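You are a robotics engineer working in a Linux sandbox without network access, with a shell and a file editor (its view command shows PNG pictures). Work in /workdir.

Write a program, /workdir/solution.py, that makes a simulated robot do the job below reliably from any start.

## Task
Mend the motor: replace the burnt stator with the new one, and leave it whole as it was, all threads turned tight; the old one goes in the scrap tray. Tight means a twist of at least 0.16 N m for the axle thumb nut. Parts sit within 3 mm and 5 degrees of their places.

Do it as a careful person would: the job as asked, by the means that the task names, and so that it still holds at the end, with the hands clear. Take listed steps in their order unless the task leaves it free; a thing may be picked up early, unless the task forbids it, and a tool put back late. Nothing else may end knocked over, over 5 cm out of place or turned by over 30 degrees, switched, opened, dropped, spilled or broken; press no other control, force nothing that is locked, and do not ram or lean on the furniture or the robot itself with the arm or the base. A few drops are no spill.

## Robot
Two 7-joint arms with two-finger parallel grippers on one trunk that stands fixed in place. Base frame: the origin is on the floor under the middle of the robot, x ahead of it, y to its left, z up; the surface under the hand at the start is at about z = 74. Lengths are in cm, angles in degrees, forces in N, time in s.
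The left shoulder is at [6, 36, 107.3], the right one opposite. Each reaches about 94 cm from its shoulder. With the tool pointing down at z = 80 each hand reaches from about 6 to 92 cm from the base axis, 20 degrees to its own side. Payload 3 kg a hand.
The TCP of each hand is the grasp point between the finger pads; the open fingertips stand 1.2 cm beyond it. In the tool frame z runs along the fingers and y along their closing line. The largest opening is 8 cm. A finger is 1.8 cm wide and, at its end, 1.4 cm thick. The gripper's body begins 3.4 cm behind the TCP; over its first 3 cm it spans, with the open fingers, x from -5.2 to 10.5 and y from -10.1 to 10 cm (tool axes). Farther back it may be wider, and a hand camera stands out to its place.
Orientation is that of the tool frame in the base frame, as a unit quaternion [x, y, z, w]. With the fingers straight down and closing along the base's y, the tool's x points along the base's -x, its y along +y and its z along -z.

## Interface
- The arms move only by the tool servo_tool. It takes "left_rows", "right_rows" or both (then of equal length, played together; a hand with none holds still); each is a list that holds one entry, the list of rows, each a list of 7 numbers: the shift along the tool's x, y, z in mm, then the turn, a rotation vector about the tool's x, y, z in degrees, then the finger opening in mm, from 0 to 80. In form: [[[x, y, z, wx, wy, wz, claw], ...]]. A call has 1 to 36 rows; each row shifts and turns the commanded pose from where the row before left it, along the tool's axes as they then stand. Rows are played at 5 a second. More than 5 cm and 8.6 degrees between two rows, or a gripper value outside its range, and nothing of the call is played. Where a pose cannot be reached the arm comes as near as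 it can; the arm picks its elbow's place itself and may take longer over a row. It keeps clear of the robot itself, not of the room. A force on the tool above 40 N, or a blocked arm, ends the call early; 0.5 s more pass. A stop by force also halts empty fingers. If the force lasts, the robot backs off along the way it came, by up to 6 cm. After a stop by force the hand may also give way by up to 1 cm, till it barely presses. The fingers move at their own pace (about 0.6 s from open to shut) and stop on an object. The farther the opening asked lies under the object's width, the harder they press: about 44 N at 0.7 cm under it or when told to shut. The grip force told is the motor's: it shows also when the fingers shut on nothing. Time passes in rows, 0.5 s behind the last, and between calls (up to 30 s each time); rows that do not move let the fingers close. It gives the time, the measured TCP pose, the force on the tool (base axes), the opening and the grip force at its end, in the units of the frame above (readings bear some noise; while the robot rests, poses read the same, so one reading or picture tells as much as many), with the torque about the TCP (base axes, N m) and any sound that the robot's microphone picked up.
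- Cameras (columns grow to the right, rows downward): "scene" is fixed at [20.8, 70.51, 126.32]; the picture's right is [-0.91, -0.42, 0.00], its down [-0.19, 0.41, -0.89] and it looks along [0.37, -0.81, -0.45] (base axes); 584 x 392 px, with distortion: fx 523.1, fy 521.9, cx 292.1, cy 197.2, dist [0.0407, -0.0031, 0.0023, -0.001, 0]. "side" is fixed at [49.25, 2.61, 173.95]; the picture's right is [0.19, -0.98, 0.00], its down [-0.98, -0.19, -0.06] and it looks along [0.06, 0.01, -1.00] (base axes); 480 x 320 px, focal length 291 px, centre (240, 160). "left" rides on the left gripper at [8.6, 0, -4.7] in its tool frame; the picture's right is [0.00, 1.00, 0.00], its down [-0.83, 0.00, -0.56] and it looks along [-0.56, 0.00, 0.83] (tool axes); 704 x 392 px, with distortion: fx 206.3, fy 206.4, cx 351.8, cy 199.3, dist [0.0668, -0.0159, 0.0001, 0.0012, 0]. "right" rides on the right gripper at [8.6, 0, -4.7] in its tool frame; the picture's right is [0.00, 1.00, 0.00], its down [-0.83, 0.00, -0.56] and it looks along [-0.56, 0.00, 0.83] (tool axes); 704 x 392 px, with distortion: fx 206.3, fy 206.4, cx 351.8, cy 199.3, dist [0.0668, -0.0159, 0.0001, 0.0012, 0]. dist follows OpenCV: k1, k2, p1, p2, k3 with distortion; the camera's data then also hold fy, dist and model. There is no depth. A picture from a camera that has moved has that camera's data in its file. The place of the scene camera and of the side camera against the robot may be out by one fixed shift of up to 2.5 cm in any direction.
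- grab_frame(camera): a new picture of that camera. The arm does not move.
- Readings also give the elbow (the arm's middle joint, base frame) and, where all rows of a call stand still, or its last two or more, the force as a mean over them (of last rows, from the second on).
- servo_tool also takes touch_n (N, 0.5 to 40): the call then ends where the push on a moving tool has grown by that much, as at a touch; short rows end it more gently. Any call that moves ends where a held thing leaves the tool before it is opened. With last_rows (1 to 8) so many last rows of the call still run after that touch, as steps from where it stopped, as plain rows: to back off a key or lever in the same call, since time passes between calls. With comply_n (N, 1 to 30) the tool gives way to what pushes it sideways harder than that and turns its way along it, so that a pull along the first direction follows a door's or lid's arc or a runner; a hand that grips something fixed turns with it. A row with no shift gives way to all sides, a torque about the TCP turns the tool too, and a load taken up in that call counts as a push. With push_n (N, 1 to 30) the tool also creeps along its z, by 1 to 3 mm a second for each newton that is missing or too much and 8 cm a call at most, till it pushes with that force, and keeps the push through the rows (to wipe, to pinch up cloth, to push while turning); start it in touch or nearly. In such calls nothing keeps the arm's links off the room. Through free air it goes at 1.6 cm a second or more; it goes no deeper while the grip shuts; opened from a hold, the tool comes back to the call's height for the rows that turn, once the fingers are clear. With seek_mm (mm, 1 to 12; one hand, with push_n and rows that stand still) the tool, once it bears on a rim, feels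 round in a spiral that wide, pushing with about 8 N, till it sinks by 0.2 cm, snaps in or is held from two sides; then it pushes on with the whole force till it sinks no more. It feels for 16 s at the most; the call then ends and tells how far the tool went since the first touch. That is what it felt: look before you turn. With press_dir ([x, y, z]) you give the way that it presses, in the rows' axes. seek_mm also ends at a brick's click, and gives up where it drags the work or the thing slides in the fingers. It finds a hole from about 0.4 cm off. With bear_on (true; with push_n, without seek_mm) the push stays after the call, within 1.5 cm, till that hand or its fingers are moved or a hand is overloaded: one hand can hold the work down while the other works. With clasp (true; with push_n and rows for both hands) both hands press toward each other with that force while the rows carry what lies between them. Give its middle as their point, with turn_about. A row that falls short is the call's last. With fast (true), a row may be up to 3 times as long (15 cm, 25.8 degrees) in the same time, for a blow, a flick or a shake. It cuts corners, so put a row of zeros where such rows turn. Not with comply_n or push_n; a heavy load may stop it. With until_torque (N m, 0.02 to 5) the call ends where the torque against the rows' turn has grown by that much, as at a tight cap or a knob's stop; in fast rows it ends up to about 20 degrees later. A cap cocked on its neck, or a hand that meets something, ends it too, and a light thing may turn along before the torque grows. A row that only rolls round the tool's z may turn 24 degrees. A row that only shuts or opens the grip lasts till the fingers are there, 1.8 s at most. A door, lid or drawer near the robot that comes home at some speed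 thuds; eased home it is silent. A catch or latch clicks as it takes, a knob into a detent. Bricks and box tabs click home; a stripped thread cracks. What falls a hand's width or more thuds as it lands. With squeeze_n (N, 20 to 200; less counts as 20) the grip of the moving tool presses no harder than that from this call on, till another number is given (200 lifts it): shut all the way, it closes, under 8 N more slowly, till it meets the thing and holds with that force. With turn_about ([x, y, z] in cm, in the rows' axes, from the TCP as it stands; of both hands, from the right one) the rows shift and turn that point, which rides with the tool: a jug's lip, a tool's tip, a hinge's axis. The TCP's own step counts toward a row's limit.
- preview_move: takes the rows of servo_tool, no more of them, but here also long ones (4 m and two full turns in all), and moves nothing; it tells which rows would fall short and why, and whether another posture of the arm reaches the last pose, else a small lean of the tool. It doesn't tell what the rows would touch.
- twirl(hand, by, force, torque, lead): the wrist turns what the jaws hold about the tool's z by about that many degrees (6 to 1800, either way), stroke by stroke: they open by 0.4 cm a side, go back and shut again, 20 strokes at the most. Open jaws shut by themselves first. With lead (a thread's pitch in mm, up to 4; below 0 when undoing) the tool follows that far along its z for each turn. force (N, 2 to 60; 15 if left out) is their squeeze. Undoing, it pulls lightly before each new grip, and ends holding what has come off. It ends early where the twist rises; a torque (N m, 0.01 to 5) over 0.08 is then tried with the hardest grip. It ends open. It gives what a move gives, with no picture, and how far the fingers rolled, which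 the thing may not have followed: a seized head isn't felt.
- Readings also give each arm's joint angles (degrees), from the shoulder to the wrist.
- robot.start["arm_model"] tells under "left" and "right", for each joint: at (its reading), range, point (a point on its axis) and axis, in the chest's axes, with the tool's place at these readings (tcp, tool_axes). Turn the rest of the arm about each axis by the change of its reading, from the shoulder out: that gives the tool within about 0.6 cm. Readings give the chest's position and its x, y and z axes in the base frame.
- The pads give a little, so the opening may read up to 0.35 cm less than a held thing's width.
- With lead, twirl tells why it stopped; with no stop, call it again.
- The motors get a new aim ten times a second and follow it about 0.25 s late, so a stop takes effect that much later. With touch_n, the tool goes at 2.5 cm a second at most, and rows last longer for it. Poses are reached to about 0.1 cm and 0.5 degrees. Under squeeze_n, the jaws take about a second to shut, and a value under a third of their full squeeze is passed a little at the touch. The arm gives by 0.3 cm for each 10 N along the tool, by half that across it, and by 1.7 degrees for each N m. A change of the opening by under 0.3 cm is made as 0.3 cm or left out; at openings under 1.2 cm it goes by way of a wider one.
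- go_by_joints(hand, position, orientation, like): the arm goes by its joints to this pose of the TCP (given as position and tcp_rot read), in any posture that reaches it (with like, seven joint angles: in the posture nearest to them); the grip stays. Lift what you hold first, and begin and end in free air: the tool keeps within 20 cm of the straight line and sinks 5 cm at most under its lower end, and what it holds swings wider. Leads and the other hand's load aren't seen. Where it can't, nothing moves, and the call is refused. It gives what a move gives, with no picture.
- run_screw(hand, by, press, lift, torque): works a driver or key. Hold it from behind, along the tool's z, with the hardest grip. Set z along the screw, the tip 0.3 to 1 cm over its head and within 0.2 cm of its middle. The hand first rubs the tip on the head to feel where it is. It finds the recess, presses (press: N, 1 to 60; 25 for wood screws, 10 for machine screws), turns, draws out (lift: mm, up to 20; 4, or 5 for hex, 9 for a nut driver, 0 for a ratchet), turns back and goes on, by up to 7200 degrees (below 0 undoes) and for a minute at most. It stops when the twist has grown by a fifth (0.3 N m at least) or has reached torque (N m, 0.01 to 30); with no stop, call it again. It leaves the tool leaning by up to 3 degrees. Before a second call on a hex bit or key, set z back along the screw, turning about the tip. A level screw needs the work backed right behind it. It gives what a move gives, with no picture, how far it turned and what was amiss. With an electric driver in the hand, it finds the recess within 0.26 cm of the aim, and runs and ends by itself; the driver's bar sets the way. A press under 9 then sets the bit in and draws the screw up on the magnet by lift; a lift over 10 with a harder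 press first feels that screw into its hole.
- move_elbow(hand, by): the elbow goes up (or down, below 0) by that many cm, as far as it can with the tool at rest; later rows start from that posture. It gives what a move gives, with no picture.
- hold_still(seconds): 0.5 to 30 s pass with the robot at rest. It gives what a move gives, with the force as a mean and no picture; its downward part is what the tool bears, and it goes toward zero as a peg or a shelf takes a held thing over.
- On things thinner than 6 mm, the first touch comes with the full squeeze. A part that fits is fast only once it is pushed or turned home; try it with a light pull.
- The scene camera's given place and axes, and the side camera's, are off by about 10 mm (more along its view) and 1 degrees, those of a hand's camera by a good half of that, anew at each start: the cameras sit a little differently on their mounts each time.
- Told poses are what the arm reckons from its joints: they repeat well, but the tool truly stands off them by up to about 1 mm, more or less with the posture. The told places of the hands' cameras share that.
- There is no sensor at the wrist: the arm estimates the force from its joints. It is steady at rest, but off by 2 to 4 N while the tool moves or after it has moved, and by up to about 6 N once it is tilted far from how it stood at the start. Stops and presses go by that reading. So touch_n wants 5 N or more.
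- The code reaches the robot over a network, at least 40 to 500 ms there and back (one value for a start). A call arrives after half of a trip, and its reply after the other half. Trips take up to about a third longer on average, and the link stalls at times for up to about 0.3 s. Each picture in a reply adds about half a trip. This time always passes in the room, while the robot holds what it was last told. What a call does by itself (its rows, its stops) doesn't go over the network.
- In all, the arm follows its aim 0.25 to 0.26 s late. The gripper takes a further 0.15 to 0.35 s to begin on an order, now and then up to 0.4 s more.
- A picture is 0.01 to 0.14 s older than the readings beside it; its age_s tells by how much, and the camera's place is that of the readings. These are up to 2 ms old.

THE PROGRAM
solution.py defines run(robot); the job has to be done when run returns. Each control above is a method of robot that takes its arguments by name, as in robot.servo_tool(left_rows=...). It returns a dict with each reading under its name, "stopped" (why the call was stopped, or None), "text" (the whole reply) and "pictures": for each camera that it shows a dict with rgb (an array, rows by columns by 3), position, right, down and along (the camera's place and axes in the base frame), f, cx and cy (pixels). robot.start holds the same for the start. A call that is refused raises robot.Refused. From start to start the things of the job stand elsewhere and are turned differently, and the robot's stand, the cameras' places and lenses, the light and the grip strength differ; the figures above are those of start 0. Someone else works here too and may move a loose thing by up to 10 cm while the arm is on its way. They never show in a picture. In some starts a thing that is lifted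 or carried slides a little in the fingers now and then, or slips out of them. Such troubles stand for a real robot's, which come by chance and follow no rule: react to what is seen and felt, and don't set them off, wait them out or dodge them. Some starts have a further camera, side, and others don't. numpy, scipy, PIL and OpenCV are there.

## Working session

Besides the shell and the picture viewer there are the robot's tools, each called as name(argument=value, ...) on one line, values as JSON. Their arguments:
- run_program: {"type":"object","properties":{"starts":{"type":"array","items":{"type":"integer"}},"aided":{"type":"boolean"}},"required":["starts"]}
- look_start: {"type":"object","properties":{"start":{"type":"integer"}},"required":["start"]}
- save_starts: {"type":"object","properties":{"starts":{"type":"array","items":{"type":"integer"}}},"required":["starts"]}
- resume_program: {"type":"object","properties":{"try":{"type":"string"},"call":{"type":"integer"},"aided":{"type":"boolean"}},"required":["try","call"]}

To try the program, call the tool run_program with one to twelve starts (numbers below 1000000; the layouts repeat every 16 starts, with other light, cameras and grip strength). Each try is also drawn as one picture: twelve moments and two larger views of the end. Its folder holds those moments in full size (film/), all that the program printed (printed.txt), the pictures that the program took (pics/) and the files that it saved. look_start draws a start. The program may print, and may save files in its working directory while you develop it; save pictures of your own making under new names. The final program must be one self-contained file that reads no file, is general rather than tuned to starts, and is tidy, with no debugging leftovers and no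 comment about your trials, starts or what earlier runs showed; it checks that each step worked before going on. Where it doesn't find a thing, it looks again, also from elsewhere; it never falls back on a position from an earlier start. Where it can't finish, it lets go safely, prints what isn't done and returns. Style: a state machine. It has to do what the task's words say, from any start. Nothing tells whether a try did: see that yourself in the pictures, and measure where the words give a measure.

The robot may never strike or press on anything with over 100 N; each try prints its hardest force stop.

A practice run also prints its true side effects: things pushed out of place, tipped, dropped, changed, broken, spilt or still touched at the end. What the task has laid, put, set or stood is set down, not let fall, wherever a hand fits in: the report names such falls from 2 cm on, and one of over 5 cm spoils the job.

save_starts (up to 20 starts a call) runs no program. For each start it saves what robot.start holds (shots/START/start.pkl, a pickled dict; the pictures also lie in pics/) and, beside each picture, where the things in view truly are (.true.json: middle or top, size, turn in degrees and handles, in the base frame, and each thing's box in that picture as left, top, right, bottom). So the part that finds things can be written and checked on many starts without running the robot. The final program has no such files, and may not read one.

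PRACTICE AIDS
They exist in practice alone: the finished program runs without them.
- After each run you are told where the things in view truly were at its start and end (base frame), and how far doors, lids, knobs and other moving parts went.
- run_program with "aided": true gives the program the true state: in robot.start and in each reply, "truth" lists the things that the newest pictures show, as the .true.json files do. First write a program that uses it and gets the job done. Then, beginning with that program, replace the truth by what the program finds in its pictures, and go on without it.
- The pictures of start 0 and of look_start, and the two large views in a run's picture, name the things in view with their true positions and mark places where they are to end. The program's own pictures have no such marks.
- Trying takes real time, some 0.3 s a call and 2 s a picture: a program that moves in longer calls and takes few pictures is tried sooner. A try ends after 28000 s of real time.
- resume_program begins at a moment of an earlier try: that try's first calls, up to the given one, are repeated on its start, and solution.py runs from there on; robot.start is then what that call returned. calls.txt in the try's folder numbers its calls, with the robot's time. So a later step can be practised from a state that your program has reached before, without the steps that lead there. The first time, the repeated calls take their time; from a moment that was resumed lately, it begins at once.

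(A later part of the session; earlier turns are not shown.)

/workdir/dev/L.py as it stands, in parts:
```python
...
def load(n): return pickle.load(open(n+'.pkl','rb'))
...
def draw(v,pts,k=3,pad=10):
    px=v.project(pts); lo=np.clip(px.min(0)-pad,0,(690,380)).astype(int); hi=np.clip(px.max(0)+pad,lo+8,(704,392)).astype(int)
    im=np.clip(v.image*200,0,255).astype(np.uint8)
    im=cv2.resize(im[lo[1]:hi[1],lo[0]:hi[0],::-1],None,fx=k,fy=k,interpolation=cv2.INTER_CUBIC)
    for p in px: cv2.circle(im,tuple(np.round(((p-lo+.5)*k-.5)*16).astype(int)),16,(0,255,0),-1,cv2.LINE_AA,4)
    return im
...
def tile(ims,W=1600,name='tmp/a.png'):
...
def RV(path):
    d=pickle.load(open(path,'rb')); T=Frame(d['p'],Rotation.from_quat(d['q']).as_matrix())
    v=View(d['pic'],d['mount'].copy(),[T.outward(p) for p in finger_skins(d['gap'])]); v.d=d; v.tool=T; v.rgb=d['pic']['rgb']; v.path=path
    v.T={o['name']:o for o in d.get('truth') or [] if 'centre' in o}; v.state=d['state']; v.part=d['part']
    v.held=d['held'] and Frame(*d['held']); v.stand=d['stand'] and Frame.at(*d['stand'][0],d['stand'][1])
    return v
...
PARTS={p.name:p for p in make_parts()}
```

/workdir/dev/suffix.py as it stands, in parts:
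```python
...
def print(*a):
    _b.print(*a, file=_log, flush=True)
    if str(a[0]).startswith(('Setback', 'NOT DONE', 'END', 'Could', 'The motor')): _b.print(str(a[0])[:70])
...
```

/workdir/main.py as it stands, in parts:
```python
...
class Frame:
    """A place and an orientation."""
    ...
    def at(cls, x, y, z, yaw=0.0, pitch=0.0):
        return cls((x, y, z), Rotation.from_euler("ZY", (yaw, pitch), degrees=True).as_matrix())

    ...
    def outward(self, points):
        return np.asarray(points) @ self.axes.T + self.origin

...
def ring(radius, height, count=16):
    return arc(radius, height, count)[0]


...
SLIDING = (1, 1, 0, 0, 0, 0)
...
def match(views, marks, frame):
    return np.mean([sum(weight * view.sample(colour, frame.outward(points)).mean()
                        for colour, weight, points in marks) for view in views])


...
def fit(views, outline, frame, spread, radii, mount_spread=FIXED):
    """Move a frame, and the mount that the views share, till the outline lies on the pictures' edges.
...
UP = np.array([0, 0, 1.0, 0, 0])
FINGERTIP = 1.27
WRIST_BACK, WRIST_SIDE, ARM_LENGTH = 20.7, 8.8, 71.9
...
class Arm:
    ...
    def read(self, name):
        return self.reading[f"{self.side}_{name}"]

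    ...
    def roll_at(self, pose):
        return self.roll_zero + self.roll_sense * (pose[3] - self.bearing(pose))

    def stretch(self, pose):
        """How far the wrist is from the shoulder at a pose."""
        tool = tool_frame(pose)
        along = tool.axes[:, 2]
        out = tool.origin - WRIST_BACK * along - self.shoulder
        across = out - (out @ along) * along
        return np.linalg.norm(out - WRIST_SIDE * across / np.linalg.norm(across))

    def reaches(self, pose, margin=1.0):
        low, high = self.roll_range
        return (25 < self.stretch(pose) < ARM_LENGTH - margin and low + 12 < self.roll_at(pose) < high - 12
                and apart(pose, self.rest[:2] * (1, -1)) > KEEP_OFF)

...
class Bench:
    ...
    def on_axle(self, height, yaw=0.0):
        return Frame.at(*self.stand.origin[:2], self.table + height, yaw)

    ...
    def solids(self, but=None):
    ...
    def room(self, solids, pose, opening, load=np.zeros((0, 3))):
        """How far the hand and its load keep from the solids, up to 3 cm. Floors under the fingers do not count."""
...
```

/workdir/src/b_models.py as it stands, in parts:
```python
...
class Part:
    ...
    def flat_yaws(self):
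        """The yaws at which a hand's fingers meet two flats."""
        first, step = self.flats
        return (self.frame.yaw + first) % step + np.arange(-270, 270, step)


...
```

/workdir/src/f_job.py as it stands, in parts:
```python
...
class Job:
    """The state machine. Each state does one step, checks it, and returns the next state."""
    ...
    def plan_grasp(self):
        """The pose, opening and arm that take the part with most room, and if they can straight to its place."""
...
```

```bash
cd /workdir; sed -n 1,45p runs/018_start28/log.txt | cut -c1-200; echo; grep -h elbow runs/018_*/log.txt | awk '{print $2,$3}' | sort | uniq -c; echo; sed -n '8,40p' runs/018_start1/log.txt | cut -c1-200; grep -B8 -A30 "fell short" runs/018_start11/log.txt | cut -c1-200
```

```text
[0 t0] survey 
[8 t9] measure 
   tray v025 True [82.   13.   73.91] y0.0 T [([82.0, 13.0], -90.0)]
   stand [ 80.36 -11.07  73.91] y0.1 tray [82.   13.   73.91] y0.0 leaflet [ 87.2  -20.2   73.91] y-3.0 right [-0.16  0.24 -0.88 -0.39  0.04  0.04] range [-86, 119]
[25 t46] find new stator
   spot v028 new stator None T ([62.4, -28.9], 74.0, -126.0, 0)
   spot v030 new stator None T ([62.4, -28.9], 74.0, -126.0, 0)
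   spot v032 new stator [ 62.29 -29.    73.91] y144.9 T ([62.4, -28.9], 74.0, -126.0, 0)
[32 t55] unscrew thumb nut
   threaded False h 8.65
[84 t157] park thumb nut
   parking [ 66.32 -11.07  75.32   0.     0.  ] 4.52
   spot v092 thumb nut [ 66.23 -11.08  73.91] y-113.0 T ([66.4, -11.0], 74.0, 158.0, 0)
[92 t172] pick collar
   grasp [ 80.36 -11.07  82.31 -22.42   0.  ] 3.62 right
[98 t183] park collar
   parking [64.37 -1.07 75.31  0.   -0.16] 3.62
      [100] stopped in row 6 (right hand): the held thing left the tool; the commanded pose is now the measured one ['heard: thud']
Setback in 'park' (collar): it slipped from the fingers
[100 t186] recover collar
[101 t188] find collar
   spot v104 collar [73.92 -7.16 73.91] y0.1 T ([74.1, -7.1], 74.0, -81.0, 0)
[104 t191] pick bell
   grasp [ 80.36 -11.07  80.31 -14.92   0.  ] 7.6 right
      [110]  ['heard: pop']
[110 t203] park bell
   parking [66.35  2.93 75.6   0.   -0.11] 7.6
   spot v117 bell [66.26  2.96 73.91] y44.6 T ([66.5, 3.0], 74.0, -76.0, 0)
[117 t216] pick burnt stator
   grasp [ 80.36 -11.07  80.11   0.08   0.  ] 6.6 right
[123 t228] park burnt stator
   parking [54.35  0.93 75.33  0.    0.  ] 6.6
   spot v131 burnt stator [54.37  0.95 73.91] y0.2 T ([54.5, 1.0], 74.0, -90.0, 0)
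[131 t243] pick burnt stator
   grasp [54.37  0.95 75.31  0.2   0.  ] 6.6 left
   spot v144 burnt stator [55.28 -4.67 73.91] y0.2 T ([55.4, -4.6], 74.0, -90.0, 0)
[144 t274] pick burnt stator
   grasp [55.28 -4.67 75.31  0.2   0.  ] 6.6 left
   spot v146 burnt stator [55.3  -4.68 73.91] y0.2 T ([55.4, -4.6], 74.0, -90.0, 0)
[155 t288] scrap burnt stator
   tray v158 True [81.5  13.   73.91] y0.0 T [([82.0, 13.0], -90.0)]
   tray v166 True [82.   13.   73.91] y0.0 T [([82.0, 13.0], -90.0)]
   spot v166 burnt stator [80.44 12.97 74.31] y0.1 T ([80.6, 13.1], 74.4, -91.0, 0)
[166 t307] pick new stator
   grasp [ 62.29 -29.    75.31  -5.14   0.  ] 6.6 right

      4 right -10
      1 right -16

   threaded False h 8.65
[79 t150] park thumb nut
   parking [56.51 -0.05 75.43  0.    0.35] 4.52
      [82] stopped in row 7 (right hand): the held thing left the tool; the commanded pose is now the measured one 
Setback in 'park' (thumb nut): it slipped from the fingers
[82 t157] recover thumb nut
[83 t159] find thumb nut
   spot v086 thumb nut [56.48 -0.08 74.06] y0.0 T ([56.5, -0.1], 74.0, 157.0, 0)
[86 t162] pick collar
   grasp [ 70.52  -6.05  82.46 -22.5    0.  ] 3.62 right
      [93] stopped in row 7 (right hand): the held thing left the tool; the commanded pose is now the measured one 
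Setback in 'pick' (collar): it slipped from the fingers
[93 t175] recover collar
[94 t176] find collar
   spot v097 collar [79.65 -5.47 74.06] y0.0 T ([70.4, -6.2], 82.0, -83.0, 27)
[97 t179] pick bell
   grasp [ 70.52  -6.05  80.46 -15.     0.  ] 7.6 right
      [106]  ['heard: pop']
[106 t194] park bell
   parking [ 70.56 -26.05  75.72   0.    -0.04] 7.6
   spot v113 bell [ 70.57 -26.1   74.06] y46.5 T ([70.6, -26.1], 74.0, -76.0, 0)
[113 t207] pick burnt stator
   grasp [70.52 -6.05 80.26  0.    0.  ] 6.6 left
[129 t246] scrap burnt stator
   tray v132 True [72.51 17.87 74.06] y0.1 T [([72.0, 18.0], -90.0)]
[132 t252] scrap burnt stator
   tray v134 True [72.38 17.88 74.06] y0.1 T [([72.0, 18.0], -90.0)]
   tray v142 True [72.05 17.92 74.06] y0.0 T [([72.0, 18.0], -90.0)]
   spot v142 burnt stator [72.44 17.77 74.46] y-30.2 T ([72.5, 17.8], 74.4, -120.0, 0)
[142 t268] pick new stator
   grasp [ 56.69 -10.96  75.46  21.02   0.  ] 6.6 right
   spot v147 new stator [ 56.7  -10.91  74.06] y-98.9 T ([56.7, -10.9], 74.0, -9.0, 0)
[155 t294] fit_on new stator
   grasp [61.52 -6.14 75.39 -0.32  0.  ] 4.52 right
   spot v231 thumb nut [61.57 -6.15 73.99] y-112.8 T ([61.6, -6.1], 74.0, 158.0, 0)
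[237 t422] fit_on thumb nut
   load v240 True [0.02 0.   1.38] -> [0.1  0.06 1.38] turn 0.0 [75.45 -6.14 84.31] y9.5 T ([75.5, -6.1], 84.3, -80.0, 2) stand d [ 0.01 -0.  ] 0.82 yaw 122 gap 2.52
   seek [75.43 -5.99 84.01] under 8.64 ['touch: [0.0, 0.0, -0.03]']
[245 t449] start_thread thumb nut
   threaded True h 8.55
[249 t456] screw_down thumb nut
Setback in 'screw_down' (thumb nut): the arm fell short of its pose
[250 t458] recover thumb nut
[251 t460] find thumb nut
   spot v254 thumb nut [75.46 -6.07 82.56] y0.0 T ([75.5, -6.0], 82.6, 75.0, 0)
[254 t465] screw_down thumb nut
      [259] stopped in row 10 (right hand): the torque grew by the amount asked; the commanded pose is now the measured on 
   turn stopped h 8.52 gap 2.66 M [-0.11, -0.16, -0.1]
     step M -0.02 gap 2.66 F 42
     step M -0.01 gap 2.66 F 42
     step M -0.01 gap 2.66 F 41
     step M -0.05 gap 2.66 F 41
     step M -0.22 gap 2.66 F 42
     step M -0.08 gap 2.66 F 41
     step M -0.23 gap 2.66 F 42
     step M -0.17 gap 2.66 F 42
     step M -0.09 gap 2.66 F 41
     step M 0.04 gap 2.66 F 42
     step M -0.09 gap 2.66 F 42
     step M -0.07 gap 2.66 F 42
     step M -0.12 gap 2.66 F 41
     step M -0.23 gap 2.66 F 41
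     step M -0.17 gap 2.62 F 41
   resists False
      [282] stopped in row 10 (right hand): the torque grew by the amount asked; the commanded pose is now the measured on 
   turn stopped h 8.37 gap 2.55 M [-0.18, 0.07, -0.2]
     step M -0.13 gap 2.55 F 34
     step M -0.12 gap 2.55 F 34
     step M -0.17 gap 2.55 F 34
     step M -0.19 gap 2.55 F 34
     step M -0.09 gap 2.55 F 34
     step M 0.01 gap 2.55 F 33
```

```bash
cd /workdir; sed -n '46,90p' runs/018_start28/log.txt | cut -c1-200; tail -22 runs/018_start28/log.txt | cut -c1-160;  echo; sed -n '40,75p' runs/018_start1/log.txt | cut -c1-200
```

```text
   spot v171 new stator [ 62.22 -28.91  73.91] y144.3 T ([62.4, -28.9], 74.0, -126.0, 0)
[179 t332] fit_on new stator
   load v182 True [-0.02  0.    1.41] -> [-0.07  0.02  1.41] turn -0.3 [ 80.42 -11.08  84.19] y-179.8 T ([80.6, -11.0], 84.3, -90.0, 0) stand d [ 0.01 -0.01] 0.88 yaw 30 gap 4.61
   seek [ 80.31 -11.13  80.08] under 4.76 ['touch: [-0.06, 0.0, 0.0]']
   spot v190 new stator [ 80.32 -11.11  78.72] y179.3 T ([80.5, -11.0], 78.8, -90.0, 0)
[190 t351] pick bell
   grasp [66.26  2.96 75.61 -0.43  0.  ] 7.6 right
   spot v194 bell [66.26  2.98 73.91] y44.6 T ([66.5, 3.0], 74.0, -76.0, 0)
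[203 t369] fit_on bell
   load v206 True [-0.01  0.    1.62] -> [-0.01  0.01  1.62] turn 0.3 [ 80.37 -11.09  84.28] y29.8 T ([80.5, -11.1], 84.4, -90.0, 0) stand d [ 0.01 -0.01] 0.86 yaw -15 gap 5.60
      [208] stopped in row 3 (right hand): it sank and bears again, or is held from two sides; the commanded pose is now t ['heard: snap']
   seek [ 80.36 -11.04  80.18] under 4.65 ['h: [-0.01, -0.02, -2.86]']
   spot v211 bell [ 80.32 -11.05  78.63] y24.9 T ([80.5, -11.0], 78.7, -92.0, 0)
[211 t383] pick collar
   grasp [ 73.92  -7.16  75.57 -22.42 -24.  ] 2.3200000000000003 right
   spot v214 collar None T ([74.1, -7.1], 74.0, -81.0, 0)
[214 t387] find collar
   spot v217 collar [73.96 -7.16 73.91] y0.1 T ([74.1, -7.1], 74.0, -81.0, 0)
[217 t391] pick collar
   grasp [ 73.96  -7.16  75.57 -22.42 -24.  ] 2.3200000000000003 right
   spot v220 collar None T ([74.1, -7.1], 74.0, -81.0, 0)
[220 t396] find collar
   spot v223 collar [73.92 -7.16 73.91] y0.1 T ([74.1, -7.1], 74.0, -81.0, 0)
[223 t400] pick collar
   grasp [ 73.92  -7.16  75.57 -22.42 -24.  ] 2.3200000000000003 right
   spot v226 collar None T ([74.1, -7.1], 74.0, -81.0, 0)
[226 t405] find collar
   spot v229 collar [73.93 -7.16 73.91] y0.1 T ([74.1, -7.1], 74.0, -81.0, 0)
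[229 t409] pick collar
   grasp [ 73.93  -7.16  75.57 -22.42 -24.  ] 2.3200000000000003 right
   spot v232 collar None T ([74.1, -7.1], 74.0, -81.0, 0)
[232 t414] find collar
   spot v235 collar [73.95 -7.16 73.91] y0.1 T ([74.1, -7.1], 74.0, -81.0, 0)
[235 t418] pick collar
   grasp [ 73.95  -7.16  75.57 -22.42 -24.  ] 2.3200000000000003 right
   spot v238 collar None T ([74.1, -7.1], 74.0, -81.0, 0)
[238 t423] find collar
   spot v241 collar [73.91 -7.17 73.91] y0.1 T ([74.1, -7.1], 74.0, -81.0, 0)
[241 t427] pick collar
   grasp [ 73.91  -7.17  75.57 -22.42 -24.  ] 2.8200000000000003 right
   spot v244 collar None T ([74.1, -7.1], 74.0, -81.0, 0)
[244 t432] find collar
   spot v247 collar [73.93 -7.16 73.91] y0.1 T ([74.1, -7.1], 74.0, -81.0, 0)
[247 t436] pick collar
   grasp [ 73.93  -7.16  75.57 -22.42 -24.  ] 2.3200000000000003 right
   grasp [ 73.95  -7.16  75.57 -22.42 -24.  ] 2.3200000000000003 right
   spot v358 collar None T ([74.1, -7.1], 74.0, -81.0, 0)
[358 t603] find collar
   spot v361 collar [73.93 -7.15 73.91] y0.1 T ([74.1, -7.1], 74.0, -81.0, 0)
[361 t607] pick collar
   grasp [ 73.93  -7.15  75.57 -22.42 -24.  ] 2.3200000000000003 right
   spot v364 collar None T ([74.1, -7.1], 74.0, -81.0, 0)
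[364 t612] find collar
   spot v367 collar [73.96 -7.15 73.91] y0.1 T ([74.1, -7.1], 74.0, -81.0, 0)
[367 t616] pick collar
   grasp [ 73.96  -7.15  75.57 -22.42 -24.  ] 2.3200000000000003 right
   spot v370 collar None T ([74.1, -7.1], 74.0, -81.0, 0)
[370 t621] find collar
   spot v373 collar [73.95 -7.16 73.91] y0.1 T ([74.1, -7.1], 74.0, -81.0, 0)
[373 t625] pick collar
   grasp [ 73.95  -7.16  75.57 -22.42 -24.  ] 2.3200000000000003 right
   spot v376 collar None T ([74.1, -7.1], 74.0, -81.0, 0)
[376 t630] find collar
   spot v379 collar [73.95 -7.13 73.91] y0.1 T ([74.1, -7.1], 74.0, -81.0, 0)
[379 t634] recover collar
NOT DONE: collar not fitted, thumb nut not fitted, nut not tight
END calls 382 t 642 cpu 41

[155 t294] fit_on new stator
   load v158 True [0.   0.   1.38] -> [-0.05 -0.02  1.38] turn -0.5 [70.55 -6.15 84.45] y-179.6 T ([70.5, -6.1], 84.3, -90.0, 0) stand d [-0.01  0.  ] 0.82 yaw -60 gap 4.62
   seek [70.49 -6.03 80.27] under 4.83 ['ch: [-0.05, -0.02, 0.01]']
   spot v166 new stator [70.52 -6.01 78.95] y-179.9 T ([70.5, -6.0], 78.8, -91.0, 0)
[166 t313] pick bell
   grasp [ 70.57 -26.1   75.76   1.46   0.  ] 7.6 right
   spot v169 bell [ 70.59 -26.09  74.06] y46.3 T ([70.6, -26.1], 74.0, -76.0, 0)
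[175 t328] fit_on bell
   load v178 True [0.03 0.   1.66] -> [ 0.04 -0.    1.66] turn 0.7 [70.42 -6.08 84.39] y29.3 T ([70.4, -6.1], 84.3, -93.0, 0) stand d [0.05 0.01] 0.84 yaw -15 gap 5.57
      [183] stopped in row 3 (right hand): it sank and bears again, or is held from two sides; the commanded pose is now t ['heard: snap']
   seek [70.54 -6.04 80.42] under 4.70 ['ch: [-0.1, -0.01, -2.85]']
   spot v186 bell [70.53 -6.04 78.74] y28.4 T ([70.5, -6.0], 78.7, -93.0, 0)
[186 t344] pick collar
Setback in 'pick' (collar): no hand has room to take it
[186 t344] recover collar
[187 t346] find collar
   spot v190 collar [70.52 -6.05 81.06] y0.0 T ([70.5, -6.0], 81.0, -87.0, 0)
[190 t349] pick thumb nut
   grasp [ 56.48  -0.08  75.46 -22.5    0.  ] 4.52 right
   spot v193 thumb nut [56.49 -0.07 74.06] y0.0 T ([56.5, -0.1], 74.0, 157.0, 0)
[199 t363] fit_on thumb nut
   load v202 True [-0.02  0.    1.4 ] -> [-0.07  0.04  1.4 ] turn 0.0 [70.43 -6.06 84.4 ] y144.5 T ([70.5, -6.0], 84.3, -58.0, 0) stand d [ 0.02 -0.02] 0.78 yaw 122 gap 2.69
   seek [70.54 -6.09 84.13] under 8.67 ['touch: [0.0, 0.0, -0.03]']
[204 t388] start_thread thumb nut
   threaded True h 8.55
[208 t394] screw_down thumb nut
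      [243] stopped in row 2 (right hand): the torque grew by the amount asked; the commanded pose is now the measured one 
   turn stopped h 8.04 gap 2.72 M [-0.08, -0.21, 0.02]
     step M 0.02 gap 2.69 F 44
     step M 0.19 gap 2.69 F 44
     step M 0.15 gap 2.69 F 44
     step M 0.23 gap 2.69 F 44
     step M 0.15 gap 2.69 F 43
     step M 0.22 gap 2.69 F 43
     step M 0.17 gap 2.69 F 43
     step M 0.10 gap 2.69 F 44
```

```bash
cd /workdir; for r in runs/018_*; do echo "== $r"; awk '/start_thread/{p=1} p' $r/log.txt | grep -v "spot\|tray" | awk '/step M/{printf "%s ", $3; next} {print substr($0,1,70)}' | grep -v "torque grew\|start_thread\|inspect\|mended\|END" | cut -c1-130 | tail -9; done
```

```text
== runs/018_start1
   threaded True h 8.55
[208 t394] screw_down thumb nut
   turn stopped h 8.04 gap 2.72 M [-0.08, -0.21, 0.02]
0.02 0.19 0.15 0.23 0.15 0.22 0.17 0.10 0.11 0.17 0.00 0.09 -0.01 0.07 0.09    resists False
0.27 0.25 0.41 0.27 0.27 0.06 -0.11 0.41    resists True
== runs/018_start11
-0.02 -0.01 -0.01 -0.05 -0.22 -0.08 -0.23 -0.17 -0.09 0.04 -0.09 -0.07 -0.12 -0.23 -0.17    resists False
   turn stopped h 8.37 gap 2.55 M [-0.18, 0.07, -0.2]
-0.13 -0.12 -0.17 -0.19 -0.09 0.01 0.02 -0.16 -0.13 0.00 0.13 -0.10 -0.28 -0.23 -0.04    resists False
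   turn stopped h 8.27 gap 2.52 M [0.17, -0.03, -0.2]
-0.04 0.05 -0.09 -0.26 -0.15 -0.09 -0.15 -0.20 -0.20 0.05 -0.27 -0.22 0.02 -0.06 0.03    resists False
   turn stopped h 8.23 gap 2.55 M [0.02, 0.17, -0.21]
-0.01 -0.01 -0.17 -0.13 -0.11 0.14 -0.12 0.07 -0.10 -0.04 0.01 -0.01 -0.05 -0.12 -0.06    resists False
      [360]  ['heard: snap']
-0.09 -0.39 0.11 0.62 0.47    resists True
== runs/018_start13
   threaded True h 8.55
[261 t440] screw_down thumb nut
   turn stopped h 8.27 gap 2.53 M [0.11, 0.24, 0.02]
0.03 -0.03 0.05 0.22 0.02 0.04 0.03 0.06 0.06 0.10 -0.05 0.11 0.03 0.01 -0.09    resists False
   turn stopped h 8.11 gap 2.54 M [0.05, 0.12, 0.06]
0.04 0.10 0.04 0.07 0.07 0.08 -0.07 -0.03 0.05 -0.01 0.16 -0.03 0.09 0.06 0.09    resists False
0.00 0.05 0.02 -0.03 0.01 -0.02 0.01 0.12 0.02 -0.03 0.17 -0.07 0.08 -0.03 -0.03    resists False
   turn stopped h 7.90 gap 2.57 M [0.16, 0.1, 0.28]
0.51 0.43    resists True
== runs/018_start15
   threaded True h 8.55
[276 t484] screw_down thumb nut
      [317]  ['heard: snap']
-0.14 0.01 0.01 0.05 0.00 -0.15 -0.12 -0.29 -0.10 -0.22 0.04 0.17 0.02 0.17 0.38    resists False
0.03 0.66 0.49    resists True
== runs/018_start28
== runs/018_start3
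   threaded True h 8.55
[218 t377] screw_down thumb nut
   turn stopped h 8.15 gap 2.57 M [0.37, -0.18, 0.25]
0.17 0.28 0.07 0.10 0.11 0.07 0.25 0.32 0.19 0.15 0.11 0.00 0.12 0.07 0.07    resists False
   turn stopped h 7.94 gap 2.57 M [0.16, -0.23, 0.01]
0.06 0.15 0.27 0.06 -0.06 0.09 0.11 0.18 0.23 0.11 -0.04 0.15 0.11 0.24 0.08    resists False
0.39 0.32 0.37 0.43 0.26 0.05 0.15 0.08 0.24 0.58 0.41 0.41 0.51    resists True
== runs/018_start32
   threaded True h 8.55
[232 t441] screw_down thumb nut
   turn stopped h 8.46 gap 2.54 M [0.0, -0.08, -0.14]
-0.01 -0.09 -0.10 -0.09 -0.05 -0.03 -0.05 -0.04 -0.07 -0.18 -0.07 -0.05 -0.07 -0.09 -0.10    resists False
      [290]  ['heard: snap']
0.18 0.15 0.45 0.47    resists True
== runs/018_start42
   threaded True h 8.55
[251 t413] screw_down thumb nut
   turn stopped h 8.11 gap 2.57 M [-0.25, -0.26, 0.09]
0.06 -0.02 0.09 0.13 0.00 -0.05 -0.01 -0.04 -0.05 0.08 0.01 0.06 0.11 0.03 0.04    resists False
0.01 -0.06 0.00 0.00 0.04 -0.14 -0.09 -0.05 0.13 0.12    resists True
== runs/018_start53
   threaded True h 8.55
[246 t443] screw_down thumb nut
   turn stopped h 8.00 gap 2.57 M [-0.39, -0.09, -0.07]
-0.08 -0.21 -0.31 -0.10 -0.14 -0.11 0.02 -0.04 0.08 -0.20 -0.05 -0.09 -0.08 0.04 -0.04    resists False
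   turn stopped h 7.90 gap 2.61 M [-0.11, -0.21, -0.06]
0.19 0.36    resists True
== runs/018_start6
   threaded True h 8.55
[254 t502] screw_down thumb nut
0.00 0.12 -0.12 -0.23 0.25 0.53    resists True
== runs/018_start8
== runs/018_start9
   threaded True h 8.55
[233 t421] screw_down thumb nut
   turn stopped h 8.15 gap 2.52 M [0.17, -0.19, 0.03]
0.10 0.11 0.07 0.01 0.00 0.12 -0.04 -0.05 0.11 0.04 0.09 -0.03 0.00 -0.06 0.08    resists False
   turn stopped h 8.08 gap 2.54 M [-0.02, -0.14, 0.14]
0.09 0.07 0.14 0.25 0.10 0.05 -0.08 0.08 0.10 -0.13 0.03 0.04 0.02 -0.03 0.13    resists False
   turn stopped h 7.90 gap 2.54 M [0.1, 0.08, 0.05]
0.54 0.57    resists True
```

```bash
cd /workdir; cat > dev/t9.py <<'P'
exec(open('dev/L.py').read())
p=PARTS['collar']; ims=[]
v=RV('runs/018_start28/v214.pkl'); f=Frame.at(73.95,-7.15,73.91); ims.append(draw(v,f.outward(np.vstack([ring(.9,0),ring(.9,.9)])),2,150))
v=RV('runs/018_start1/v097.pkl'); f=Frame.at(79.65,-5.47,74.06); ims.append(draw(v,f.outward(np.vstack([ring(.9,0),ring(.9,.9)])),4,70))
print(fit([v],p.outline,f,SLIDING,(1.5,))[1],match([v],p.marks,f))
tile(ims)
P
python3 dev/t9.py; cat > solution.py <<'P'
def run(robot): print(robot.start['text'])
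P
for s in 11 15 32; do grep -A4 "fit_on bell" runs/018_start$s/log.txt | cut -c1-100 | tail -3; done
```

```text
0.41818181818181815 0.7226814
   seek [75.45 -6.05 80.5 ] under 4.85 ['ouch: [0.0, -0.01, 0.01]']
   spot v208 bell [75.5  -6.08 78.78] y27.7 T ([75.5, -6.0], 78.8, -92.0, 0)
[208 t380] pick collar
   seek [ 75.59 -11.02  80.64] under 4.84 ['ouch: [-0.01, 0.0, 0.01]']
   spot v232 bell [ 75.55 -11.03  78.87] y25.4 T ([75.5, -11.0], 78.8, -93.0, 0)
[232 t414] pick collar
   seek [65.54 -0.99 80.46] under 4.84 ['uch: [-0.01, -0.01, 0.0]']
   spot v192 bell [65.52 -1.01 78.84] y33.7 T ([65.5, -1.0], 78.8, -89.0, 0)
[192 t373] pick collar
```

resume_program(try="018_start11", call=250)

```text
start 11: the program ran to its end; ended at 458 s after 0 calls; force stops 0; side effects: none; picture: runs/019_start11/film.png
truly, at the start (base frame, cm): new stator middle [69.6, -23.2, 74.7], turned -4.0 degrees; brass collar middle [75.5, -6.0, 81.5], turned -90.0 degrees; motor bell middle [75.5, -6.0, 79.9], turned -90.0 degrees; axle thumb nut middle [75.5, -6.0, 82.6], turned -90.0 degrees; burnt stator middle [75.5, -6.0, 79.5], turned -90.0 degrees; scrap tray top [77.0, 18.0, 74.4], turned -90.0 degrees; scrap tray middle [77.0, 18.0, 75.5], turned -90.0 degrees
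truly, at the end (base frame, cm): new stator middle [75.5, -6.0, 79.5], turned -89.0 degrees; brass collar middle [75.5, -6.0, 81.6], turned -90.0 degrees; motor bell middle [75.5, -6.0, 80.0], turned -92.0 degrees; axle thumb nut middle [75.5, -6.0, 83.3], turned 75.0 degrees; burnt stator middle [77.6, 17.9, 75.1], turned -60.0 degrees; scrap tray top [77.0, 18.0, 74.4], turned -90.0 degrees; leaflet middle [101.6, -8.5, 87.3], turned -88.0 degrees; scrap tray middle [77.0, 18.0, 75.5], turned -90.0 degrees
time: 458.3
left_position: [37.06, 36.0, 107.74]
left_tcp_rot: [-0.001, 1.0, 0.0, 0.001]
left_wrist_force: [-0.3, -1.3, -1.0]
left_moment: [0.08, 0.07, -0.08]
left_finger_gap: 8.01
left_grasp_force: 0.1
left_joint angles: [0.9, -44.8, -0.8, 157.4, -0.7, 67.4, 0.7]
left_elbow: [-10.39, 36.4, 135.47]
right_position: [75.38, -6.19, 83.25]
right_tcp_rot: [0.749, -0.663, 0.0, 0.005]
right_wrist_force: [-0.1, 1.8, 0.8]
right_moment: [-0.14, -0.01, -0.3]
right_finger_gap: 3.74
right_grasp_force: 0.0
right_joint angles: [20.8, 54.7, 3.7, 69.7, -4.0, 56.2, -71.9]
right_elbow: [34.41, -24.59, 118.89]
right joints allow a turn about the tool's z of: [210.0, -150.0]
chest position: [0.01, 0.02, 107.28]
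chest axes: [[1.0, 0.0, -0.0001], [0.0, 1.0, 0.0], [0.0001, 0.0, 1.0]]
```

View /workdir/tmp/a.png

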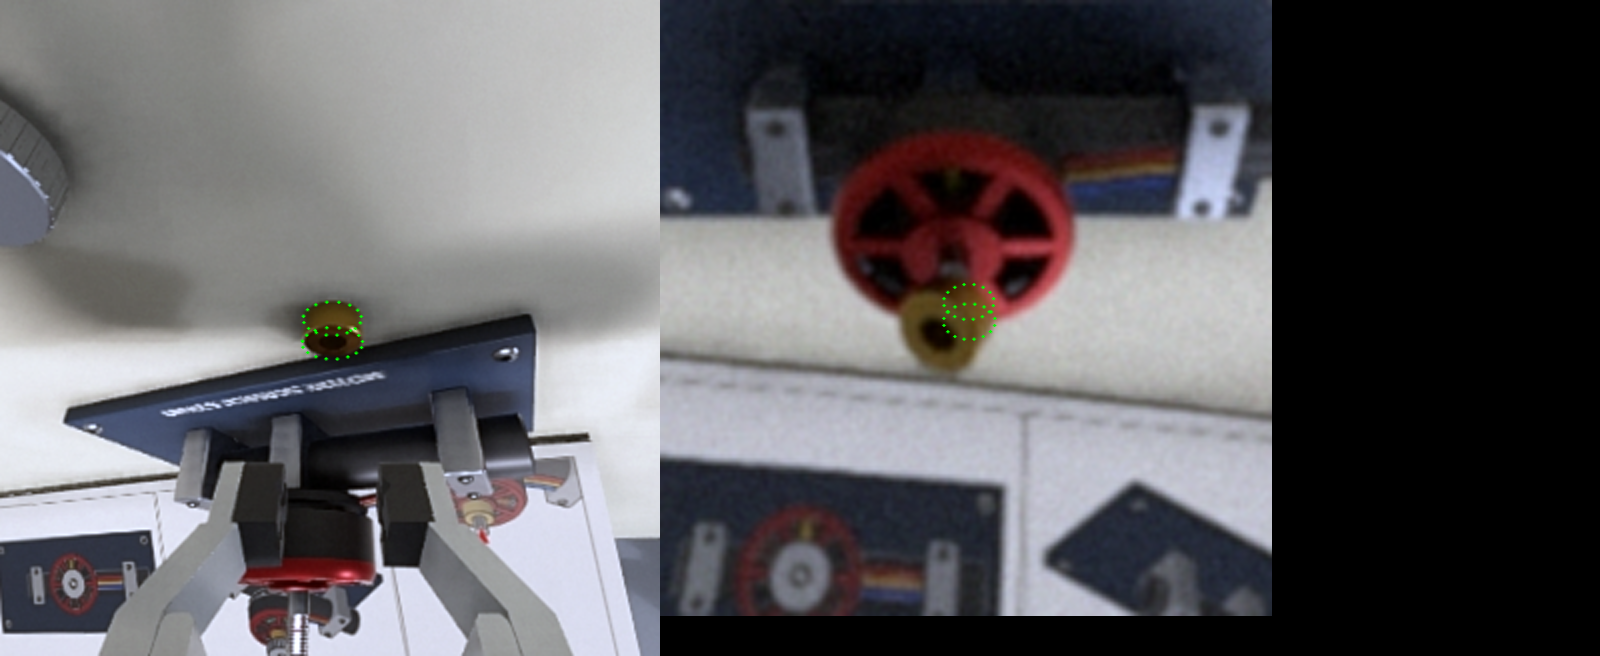

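```bash
cd /workdir; sed -n '200,207p;241,250p' runs/018_start11/calls.txt; cat > solution.py <<'P'
def run(robot): print('\n'.join(l for l in robot.start['text'].split('\n') if not l.startswith(('left','chest'))))
P
```

```text
200 359.2 s grab_frame
201 360.8 s servo_tool
202 361.8 s servo_tool
203 362.8 s servo_tool
204 363.8 s servo_tool
205 376.9 s servo_tool
206 378.0 s servo_tool
207 379.8 s servo_tool
241 428.8 s servo_tool
242 429.8 s servo_tool
243 430.8 s servo_tool
244 431.8 s servo_tool
245 449.1 s servo_tool
246 452.6 s servo_tool
247 453.4 s servo_tool
248 454.2 s servo_tool
249 455.9 s servo_tool
250 458.3 s servo_tool
```

resume_program(try="018_start11", call=245)

```text
start 11: the program ran to its end; ended at 449 s after 0 calls; force stops 0; side effects: lm nut is still touched; picture: runs/020_start11/film.png
truly, at the start (base frame, cm): new stator middle [69.6, -23.2, 74.7], turned -4.0 degrees; brass collar middle [75.5, -6.0, 81.5], turned -90.0 degrees; motor bell middle [75.5, -6.0, 79.9], turned -90.0 degrees; axle thumb nut middle [75.5, -6.0, 82.6], turned -90.0 degrees; burnt stator middle [75.5, -6.0, 79.5], turned -90.0 degrees; scrap tray top [77.0, 18.0, 74.4], turned -90.0 degrees; scrap tray middle [77.0, 18.0, 75.5], turned -90.0 degrees
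truly, at the end (base frame, cm): new stator middle [75.5, -6.0, 79.5], turned -89.0 degrees; brass collar middle [75.5, -6.0, 81.6], turned -90.0 degrees; motor bell middle [75.5, -6.0, 80.0], turned -92.0 degrees; axle thumb nut middle [75.5, -6.0, 83.3], turned -81.0 degrees; burnt stator middle [77.6, 17.9, 75.1], turned -60.0 degrees; scrap tray top [77.0, 18.0, 74.4], turned -90.0 degrees; leaflet middle [101.6, -8.5, 87.3], turned -88.0 degrees; scrap tray middle [77.0, 18.0, 75.5], turned -90.0 degrees
time: 449.1
right_position: [75.45, -5.99, 84.02]
right_tcp_rot: [0.873, -0.488, 0.0, 0.002]
right_wrist_force: [0.8, 1.9, 11.8]
right_mean force: [1.56, 1.99, 7.73]
right_moment: [-0.24, -0.15, -0.22]
right_finger_gap: 2.52
right_grasp_force: 35.4
right_joint angles: [18.7, 54.3, 7.0, 69.5, -6.9, 56.7, -95.0]
right_elbow: [34.51, -25.3, 119.11]
right joints allow a turn about the tool's z of: [230.0, -130.0]
the right tool went since the first touch: [0.0, 0.0, -0.03]
```

resume_program(try="018_start11", call=205)

```text
start 11: the program ran to its end; ended at 377 s after 0 calls; force stops 0; side effects: lm bell is still touched; picture: runs/021_start11/film.png
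truly, at the start (base frame, cm): new stator middle [69.6, -23.2, 74.7], turned -4.0 degrees; brass collar middle [75.5, -6.0, 81.5], turned -90.0 degrees; motor bell middle [75.5, -6.0, 79.9], turned -90.0 degrees; axle thumb nut middle [75.5, -6.0, 82.6], turned -90.0 degrees; burnt stator middle [75.5, -6.0, 79.5], turned -90.0 degrees; scrap tray top [77.0, 18.0, 74.4], turned -90.0 degrees; scrap tray middle [77.0, 18.0, 75.5], turned -90.0 degrees
truly, at the end (base frame, cm): new stator middle [75.5, -6.0, 79.5], turned -89.0 degrees; brass collar middle [59.5, 3.9, 74.4], turned -68.0 degrees; motor bell middle [75.5, -6.0, 80.0], turned -92.0 degrees; axle thumb nut middle [61.6, -6.1, 74.6], turned 158.0 degrees; burnt stator middle [77.6, 17.9, 75.1], turned -60.0 degrees; scrap tray top [77.0, 18.0, 74.4], turned -90.0 degrees; scrap tray middle [77.0, 18.0, 75.5], turned -90.0 degrees; leaflet middle [101.6, -8.5, 87.3], turned -88.0 degrees
time: 376.9
right_position: [75.45, -6.06, 80.5]
right_tcp_rot: [0.134, 0.991, -0.001, 0.001]
right_wrist_force: [1.0, 1.0, 2.7]
right_mean force: [2.28, 1.49, 6.26]
right_moment: [0.04, 0.22, 0.04]
right_finger_gap: 5.6
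right_grasp_force: 42.7
right_joint angles: [36.3, 59.4, -19.5, 68.6, 20.3, 55.2, 29.6]
right_elbow: [32.71, -19.8, 116.71]
right joints allow a turn about the tool's z of: [100.0, -260.0]
the right tool went since the first touch: [0.0, -0.01, 0.01]
stopped in row 3 (right hand): it sank and bears again, or is held from two sides; the commanded pose is now the measured one
```

```bash
cd /workdir; cat > dev/p1.py <<'P'
exec(open('dev/L.py').read())
class FR:
    def __init__(s,n): s.start=pickle.load(open('shots/%d/start.pkl'%n,'rb'))
def mk(n,stand,tray,leaf):
    j=Job(FR(n)); b=j.bench; b.stand=Frame.at(*stand); b.tray=Frame.at(*tray); b.leaflet=Frame.at(*leaf); j.main=j.arm=j.arms[1]; return j
if __name__=='__main__':
    j=mk(8,(75.53,-1.09,73.95,0),(77,23,73.95,0),(90.2,8.4,73.95,6)); b=j.bench; p=j.part=b.parts[1]; p.frame=Frame.at(83.8,-2.75,73.95,176.2)
    S=b.solids(but=p); res=[]
    for arm in j.arms:
      for lean,yaw in product(range(-30,41,2),p.flat_yaws()):
        tip = FINGERTIP * np.cos(np.radians(lean)) + 0.9 * np.sin(np.radians(abs(lean)))
        for up in (0,.65):
          pose=np.array([83.8,-2.75,73.95+max(1.4,tip+.13)+up,yaw,lean])
          if not arm.reaches(pose,0.2): continue
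          rs=[[b.room([s],pose+r*UP,p.width+.7) for r in (0,1.5,3,4.5,6.5,9)] for s in S]; rs=np.array(rs)
          res.append((rs.min(),rs[:,0].min(),arm.side,yaw,lean,up,ARM_LENGTH-arm.stretch(pose),np.unravel_index(rs.argmin(),rs.shape)))
    for r in sorted(res,key=lambda r:-r[0])[:14]: print('%.2f %.2f %s yaw %.0f lean %d up %.2f margin %.1f'%r[:7],[int(k) for k in r[7]])
P
python3 dev/p1.py
```

```text
0.76 0.76 right yaw 206 lean 18 up 0.65 margin 0.6 [4, 0]
0.70 0.70 right yaw 206 lean 20 up 0.65 margin 1.1 [6, 0]
0.40 0.40 right yaw 206 lean 22 up 0.65 margin 1.5 [6, 0]
0.19 0.19 right yaw 206 lean 18 up 0.00 margin 0.5 [1, 0]
0.13 0.13 right yaw 206 lean 24 up 0.65 margin 1.9 [6, 0]
0.10 0.10 right yaw 206 lean 20 up 0.00 margin 1.0 [1, 0]
0.08 0.08 right yaw 26 lean -18 up 0.65 margin 0.6 [1, 0]
0.00 0.00 right yaw 206 lean 22 up 0.00 margin 1.4 [1, 0]
-0.03 -0.03 right yaw 206 lean 26 up 0.65 margin 2.3 [6, 0]
-0.07 -0.07 right yaw 206 lean 30 up 0.65 margin 3.0 [6, 0]
-0.10 -0.10 right yaw 206 lean 32 up 0.65 margin 3.3 [6, 0]
-0.10 -0.10 right yaw 206 lean 24 up 0.00 margin 1.8 [1, 0]
-0.10 -0.10 right yaw 206 lean 28 up 0.65 margin 2.7 [6, 0]
-0.16 -0.16 right yaw 176 lean 20 up 0.65 margin 0.5 [4, 0]
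```

```bash
cd /workdir; cat > dev/p2.py <<'P'
exec(open('dev/p1.py').read().split("if __name__")[0])
j=mk(8,(75.53,-1.09,73.93,0.1),(77,23,73.93,0),(90.2,8.4,73.93,6)); b=j.bench; p=j.part=b.parts[1]; p.frame=Frame.at(83.8,-2.81,73.93,176.2)
t=time.time()
try: r=j.plan_grasp(); print(r[0],r[1],r[2].side,time.time()-t)
except Trouble as e: print(e)
a=j.arms[1]; print(a.roll_zero,a.roll_at((83.8,-2.8,0,206,20)),a.roll_range,a.stretch((83.8,-2.81,76.2,206,20)))
j=mk(12,(80.36,-11.07,73.91,0),(82,13,73.91,0),(87.2,-20.2,73.91,-3)); b=j.bench; p=j.part=b.parts[3]; p.frame=Frame.at(73.93,-7.15,73.91,0)
for q in b.parts[1:3]: q.frame=b.on_axle(q.seat,q.home)
S=b.solids(but=p)
for yaw in range(-90,231,15):
    pose=np.array([73.93,-7.15,75.31,yaw,0]); rs=np.array([[b.room([s],pose+r*UP,p.width+1.2) for r in (0,1.5,3,4.5,6.5,9)] for s in S])
    print(yaw,j.arms[1].reaches(pose),'%.2f'%rs.min(),[int(k) for k in np.unravel_index(rs.argmin(),rs.shape)])
P
python3 dev/p2.py
```

```text
no hand has room to take it
-0.7792735396328538 -183.674939895798 [-209.0, 119.0] 70.7922322189082
-90 False -0.97 [12, 0]
-75 True -0.13 [0, 0]
-60 True -0.68 [12, 0]
-45 True -0.78 [12, 0]
-30 True -0.56 [12, 0]
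-15 True -0.86 [12, 0]
0 True -0.53 [12, 0]
15 True 0.20 [12, 0]
30 True -1.02 [12, 0]
45 True -1.02 [12, 0]
60 True -1.02 [12, 0]
75 True -1.02 [12, 0]
90 True -0.97 [12, 0]
105 True -0.13 [0, 0]
120 True -0.34 [12, 0]
135 True -0.80 [12, 0]
150 True -0.80 [12, 0]
165 True -0.80 [12, 0]
180 True 0.02 [12, 0]
195 True 0.20 [12, 0]
210 True -1.02 [12, 0]
225 False -1.02 [12, 0]
```

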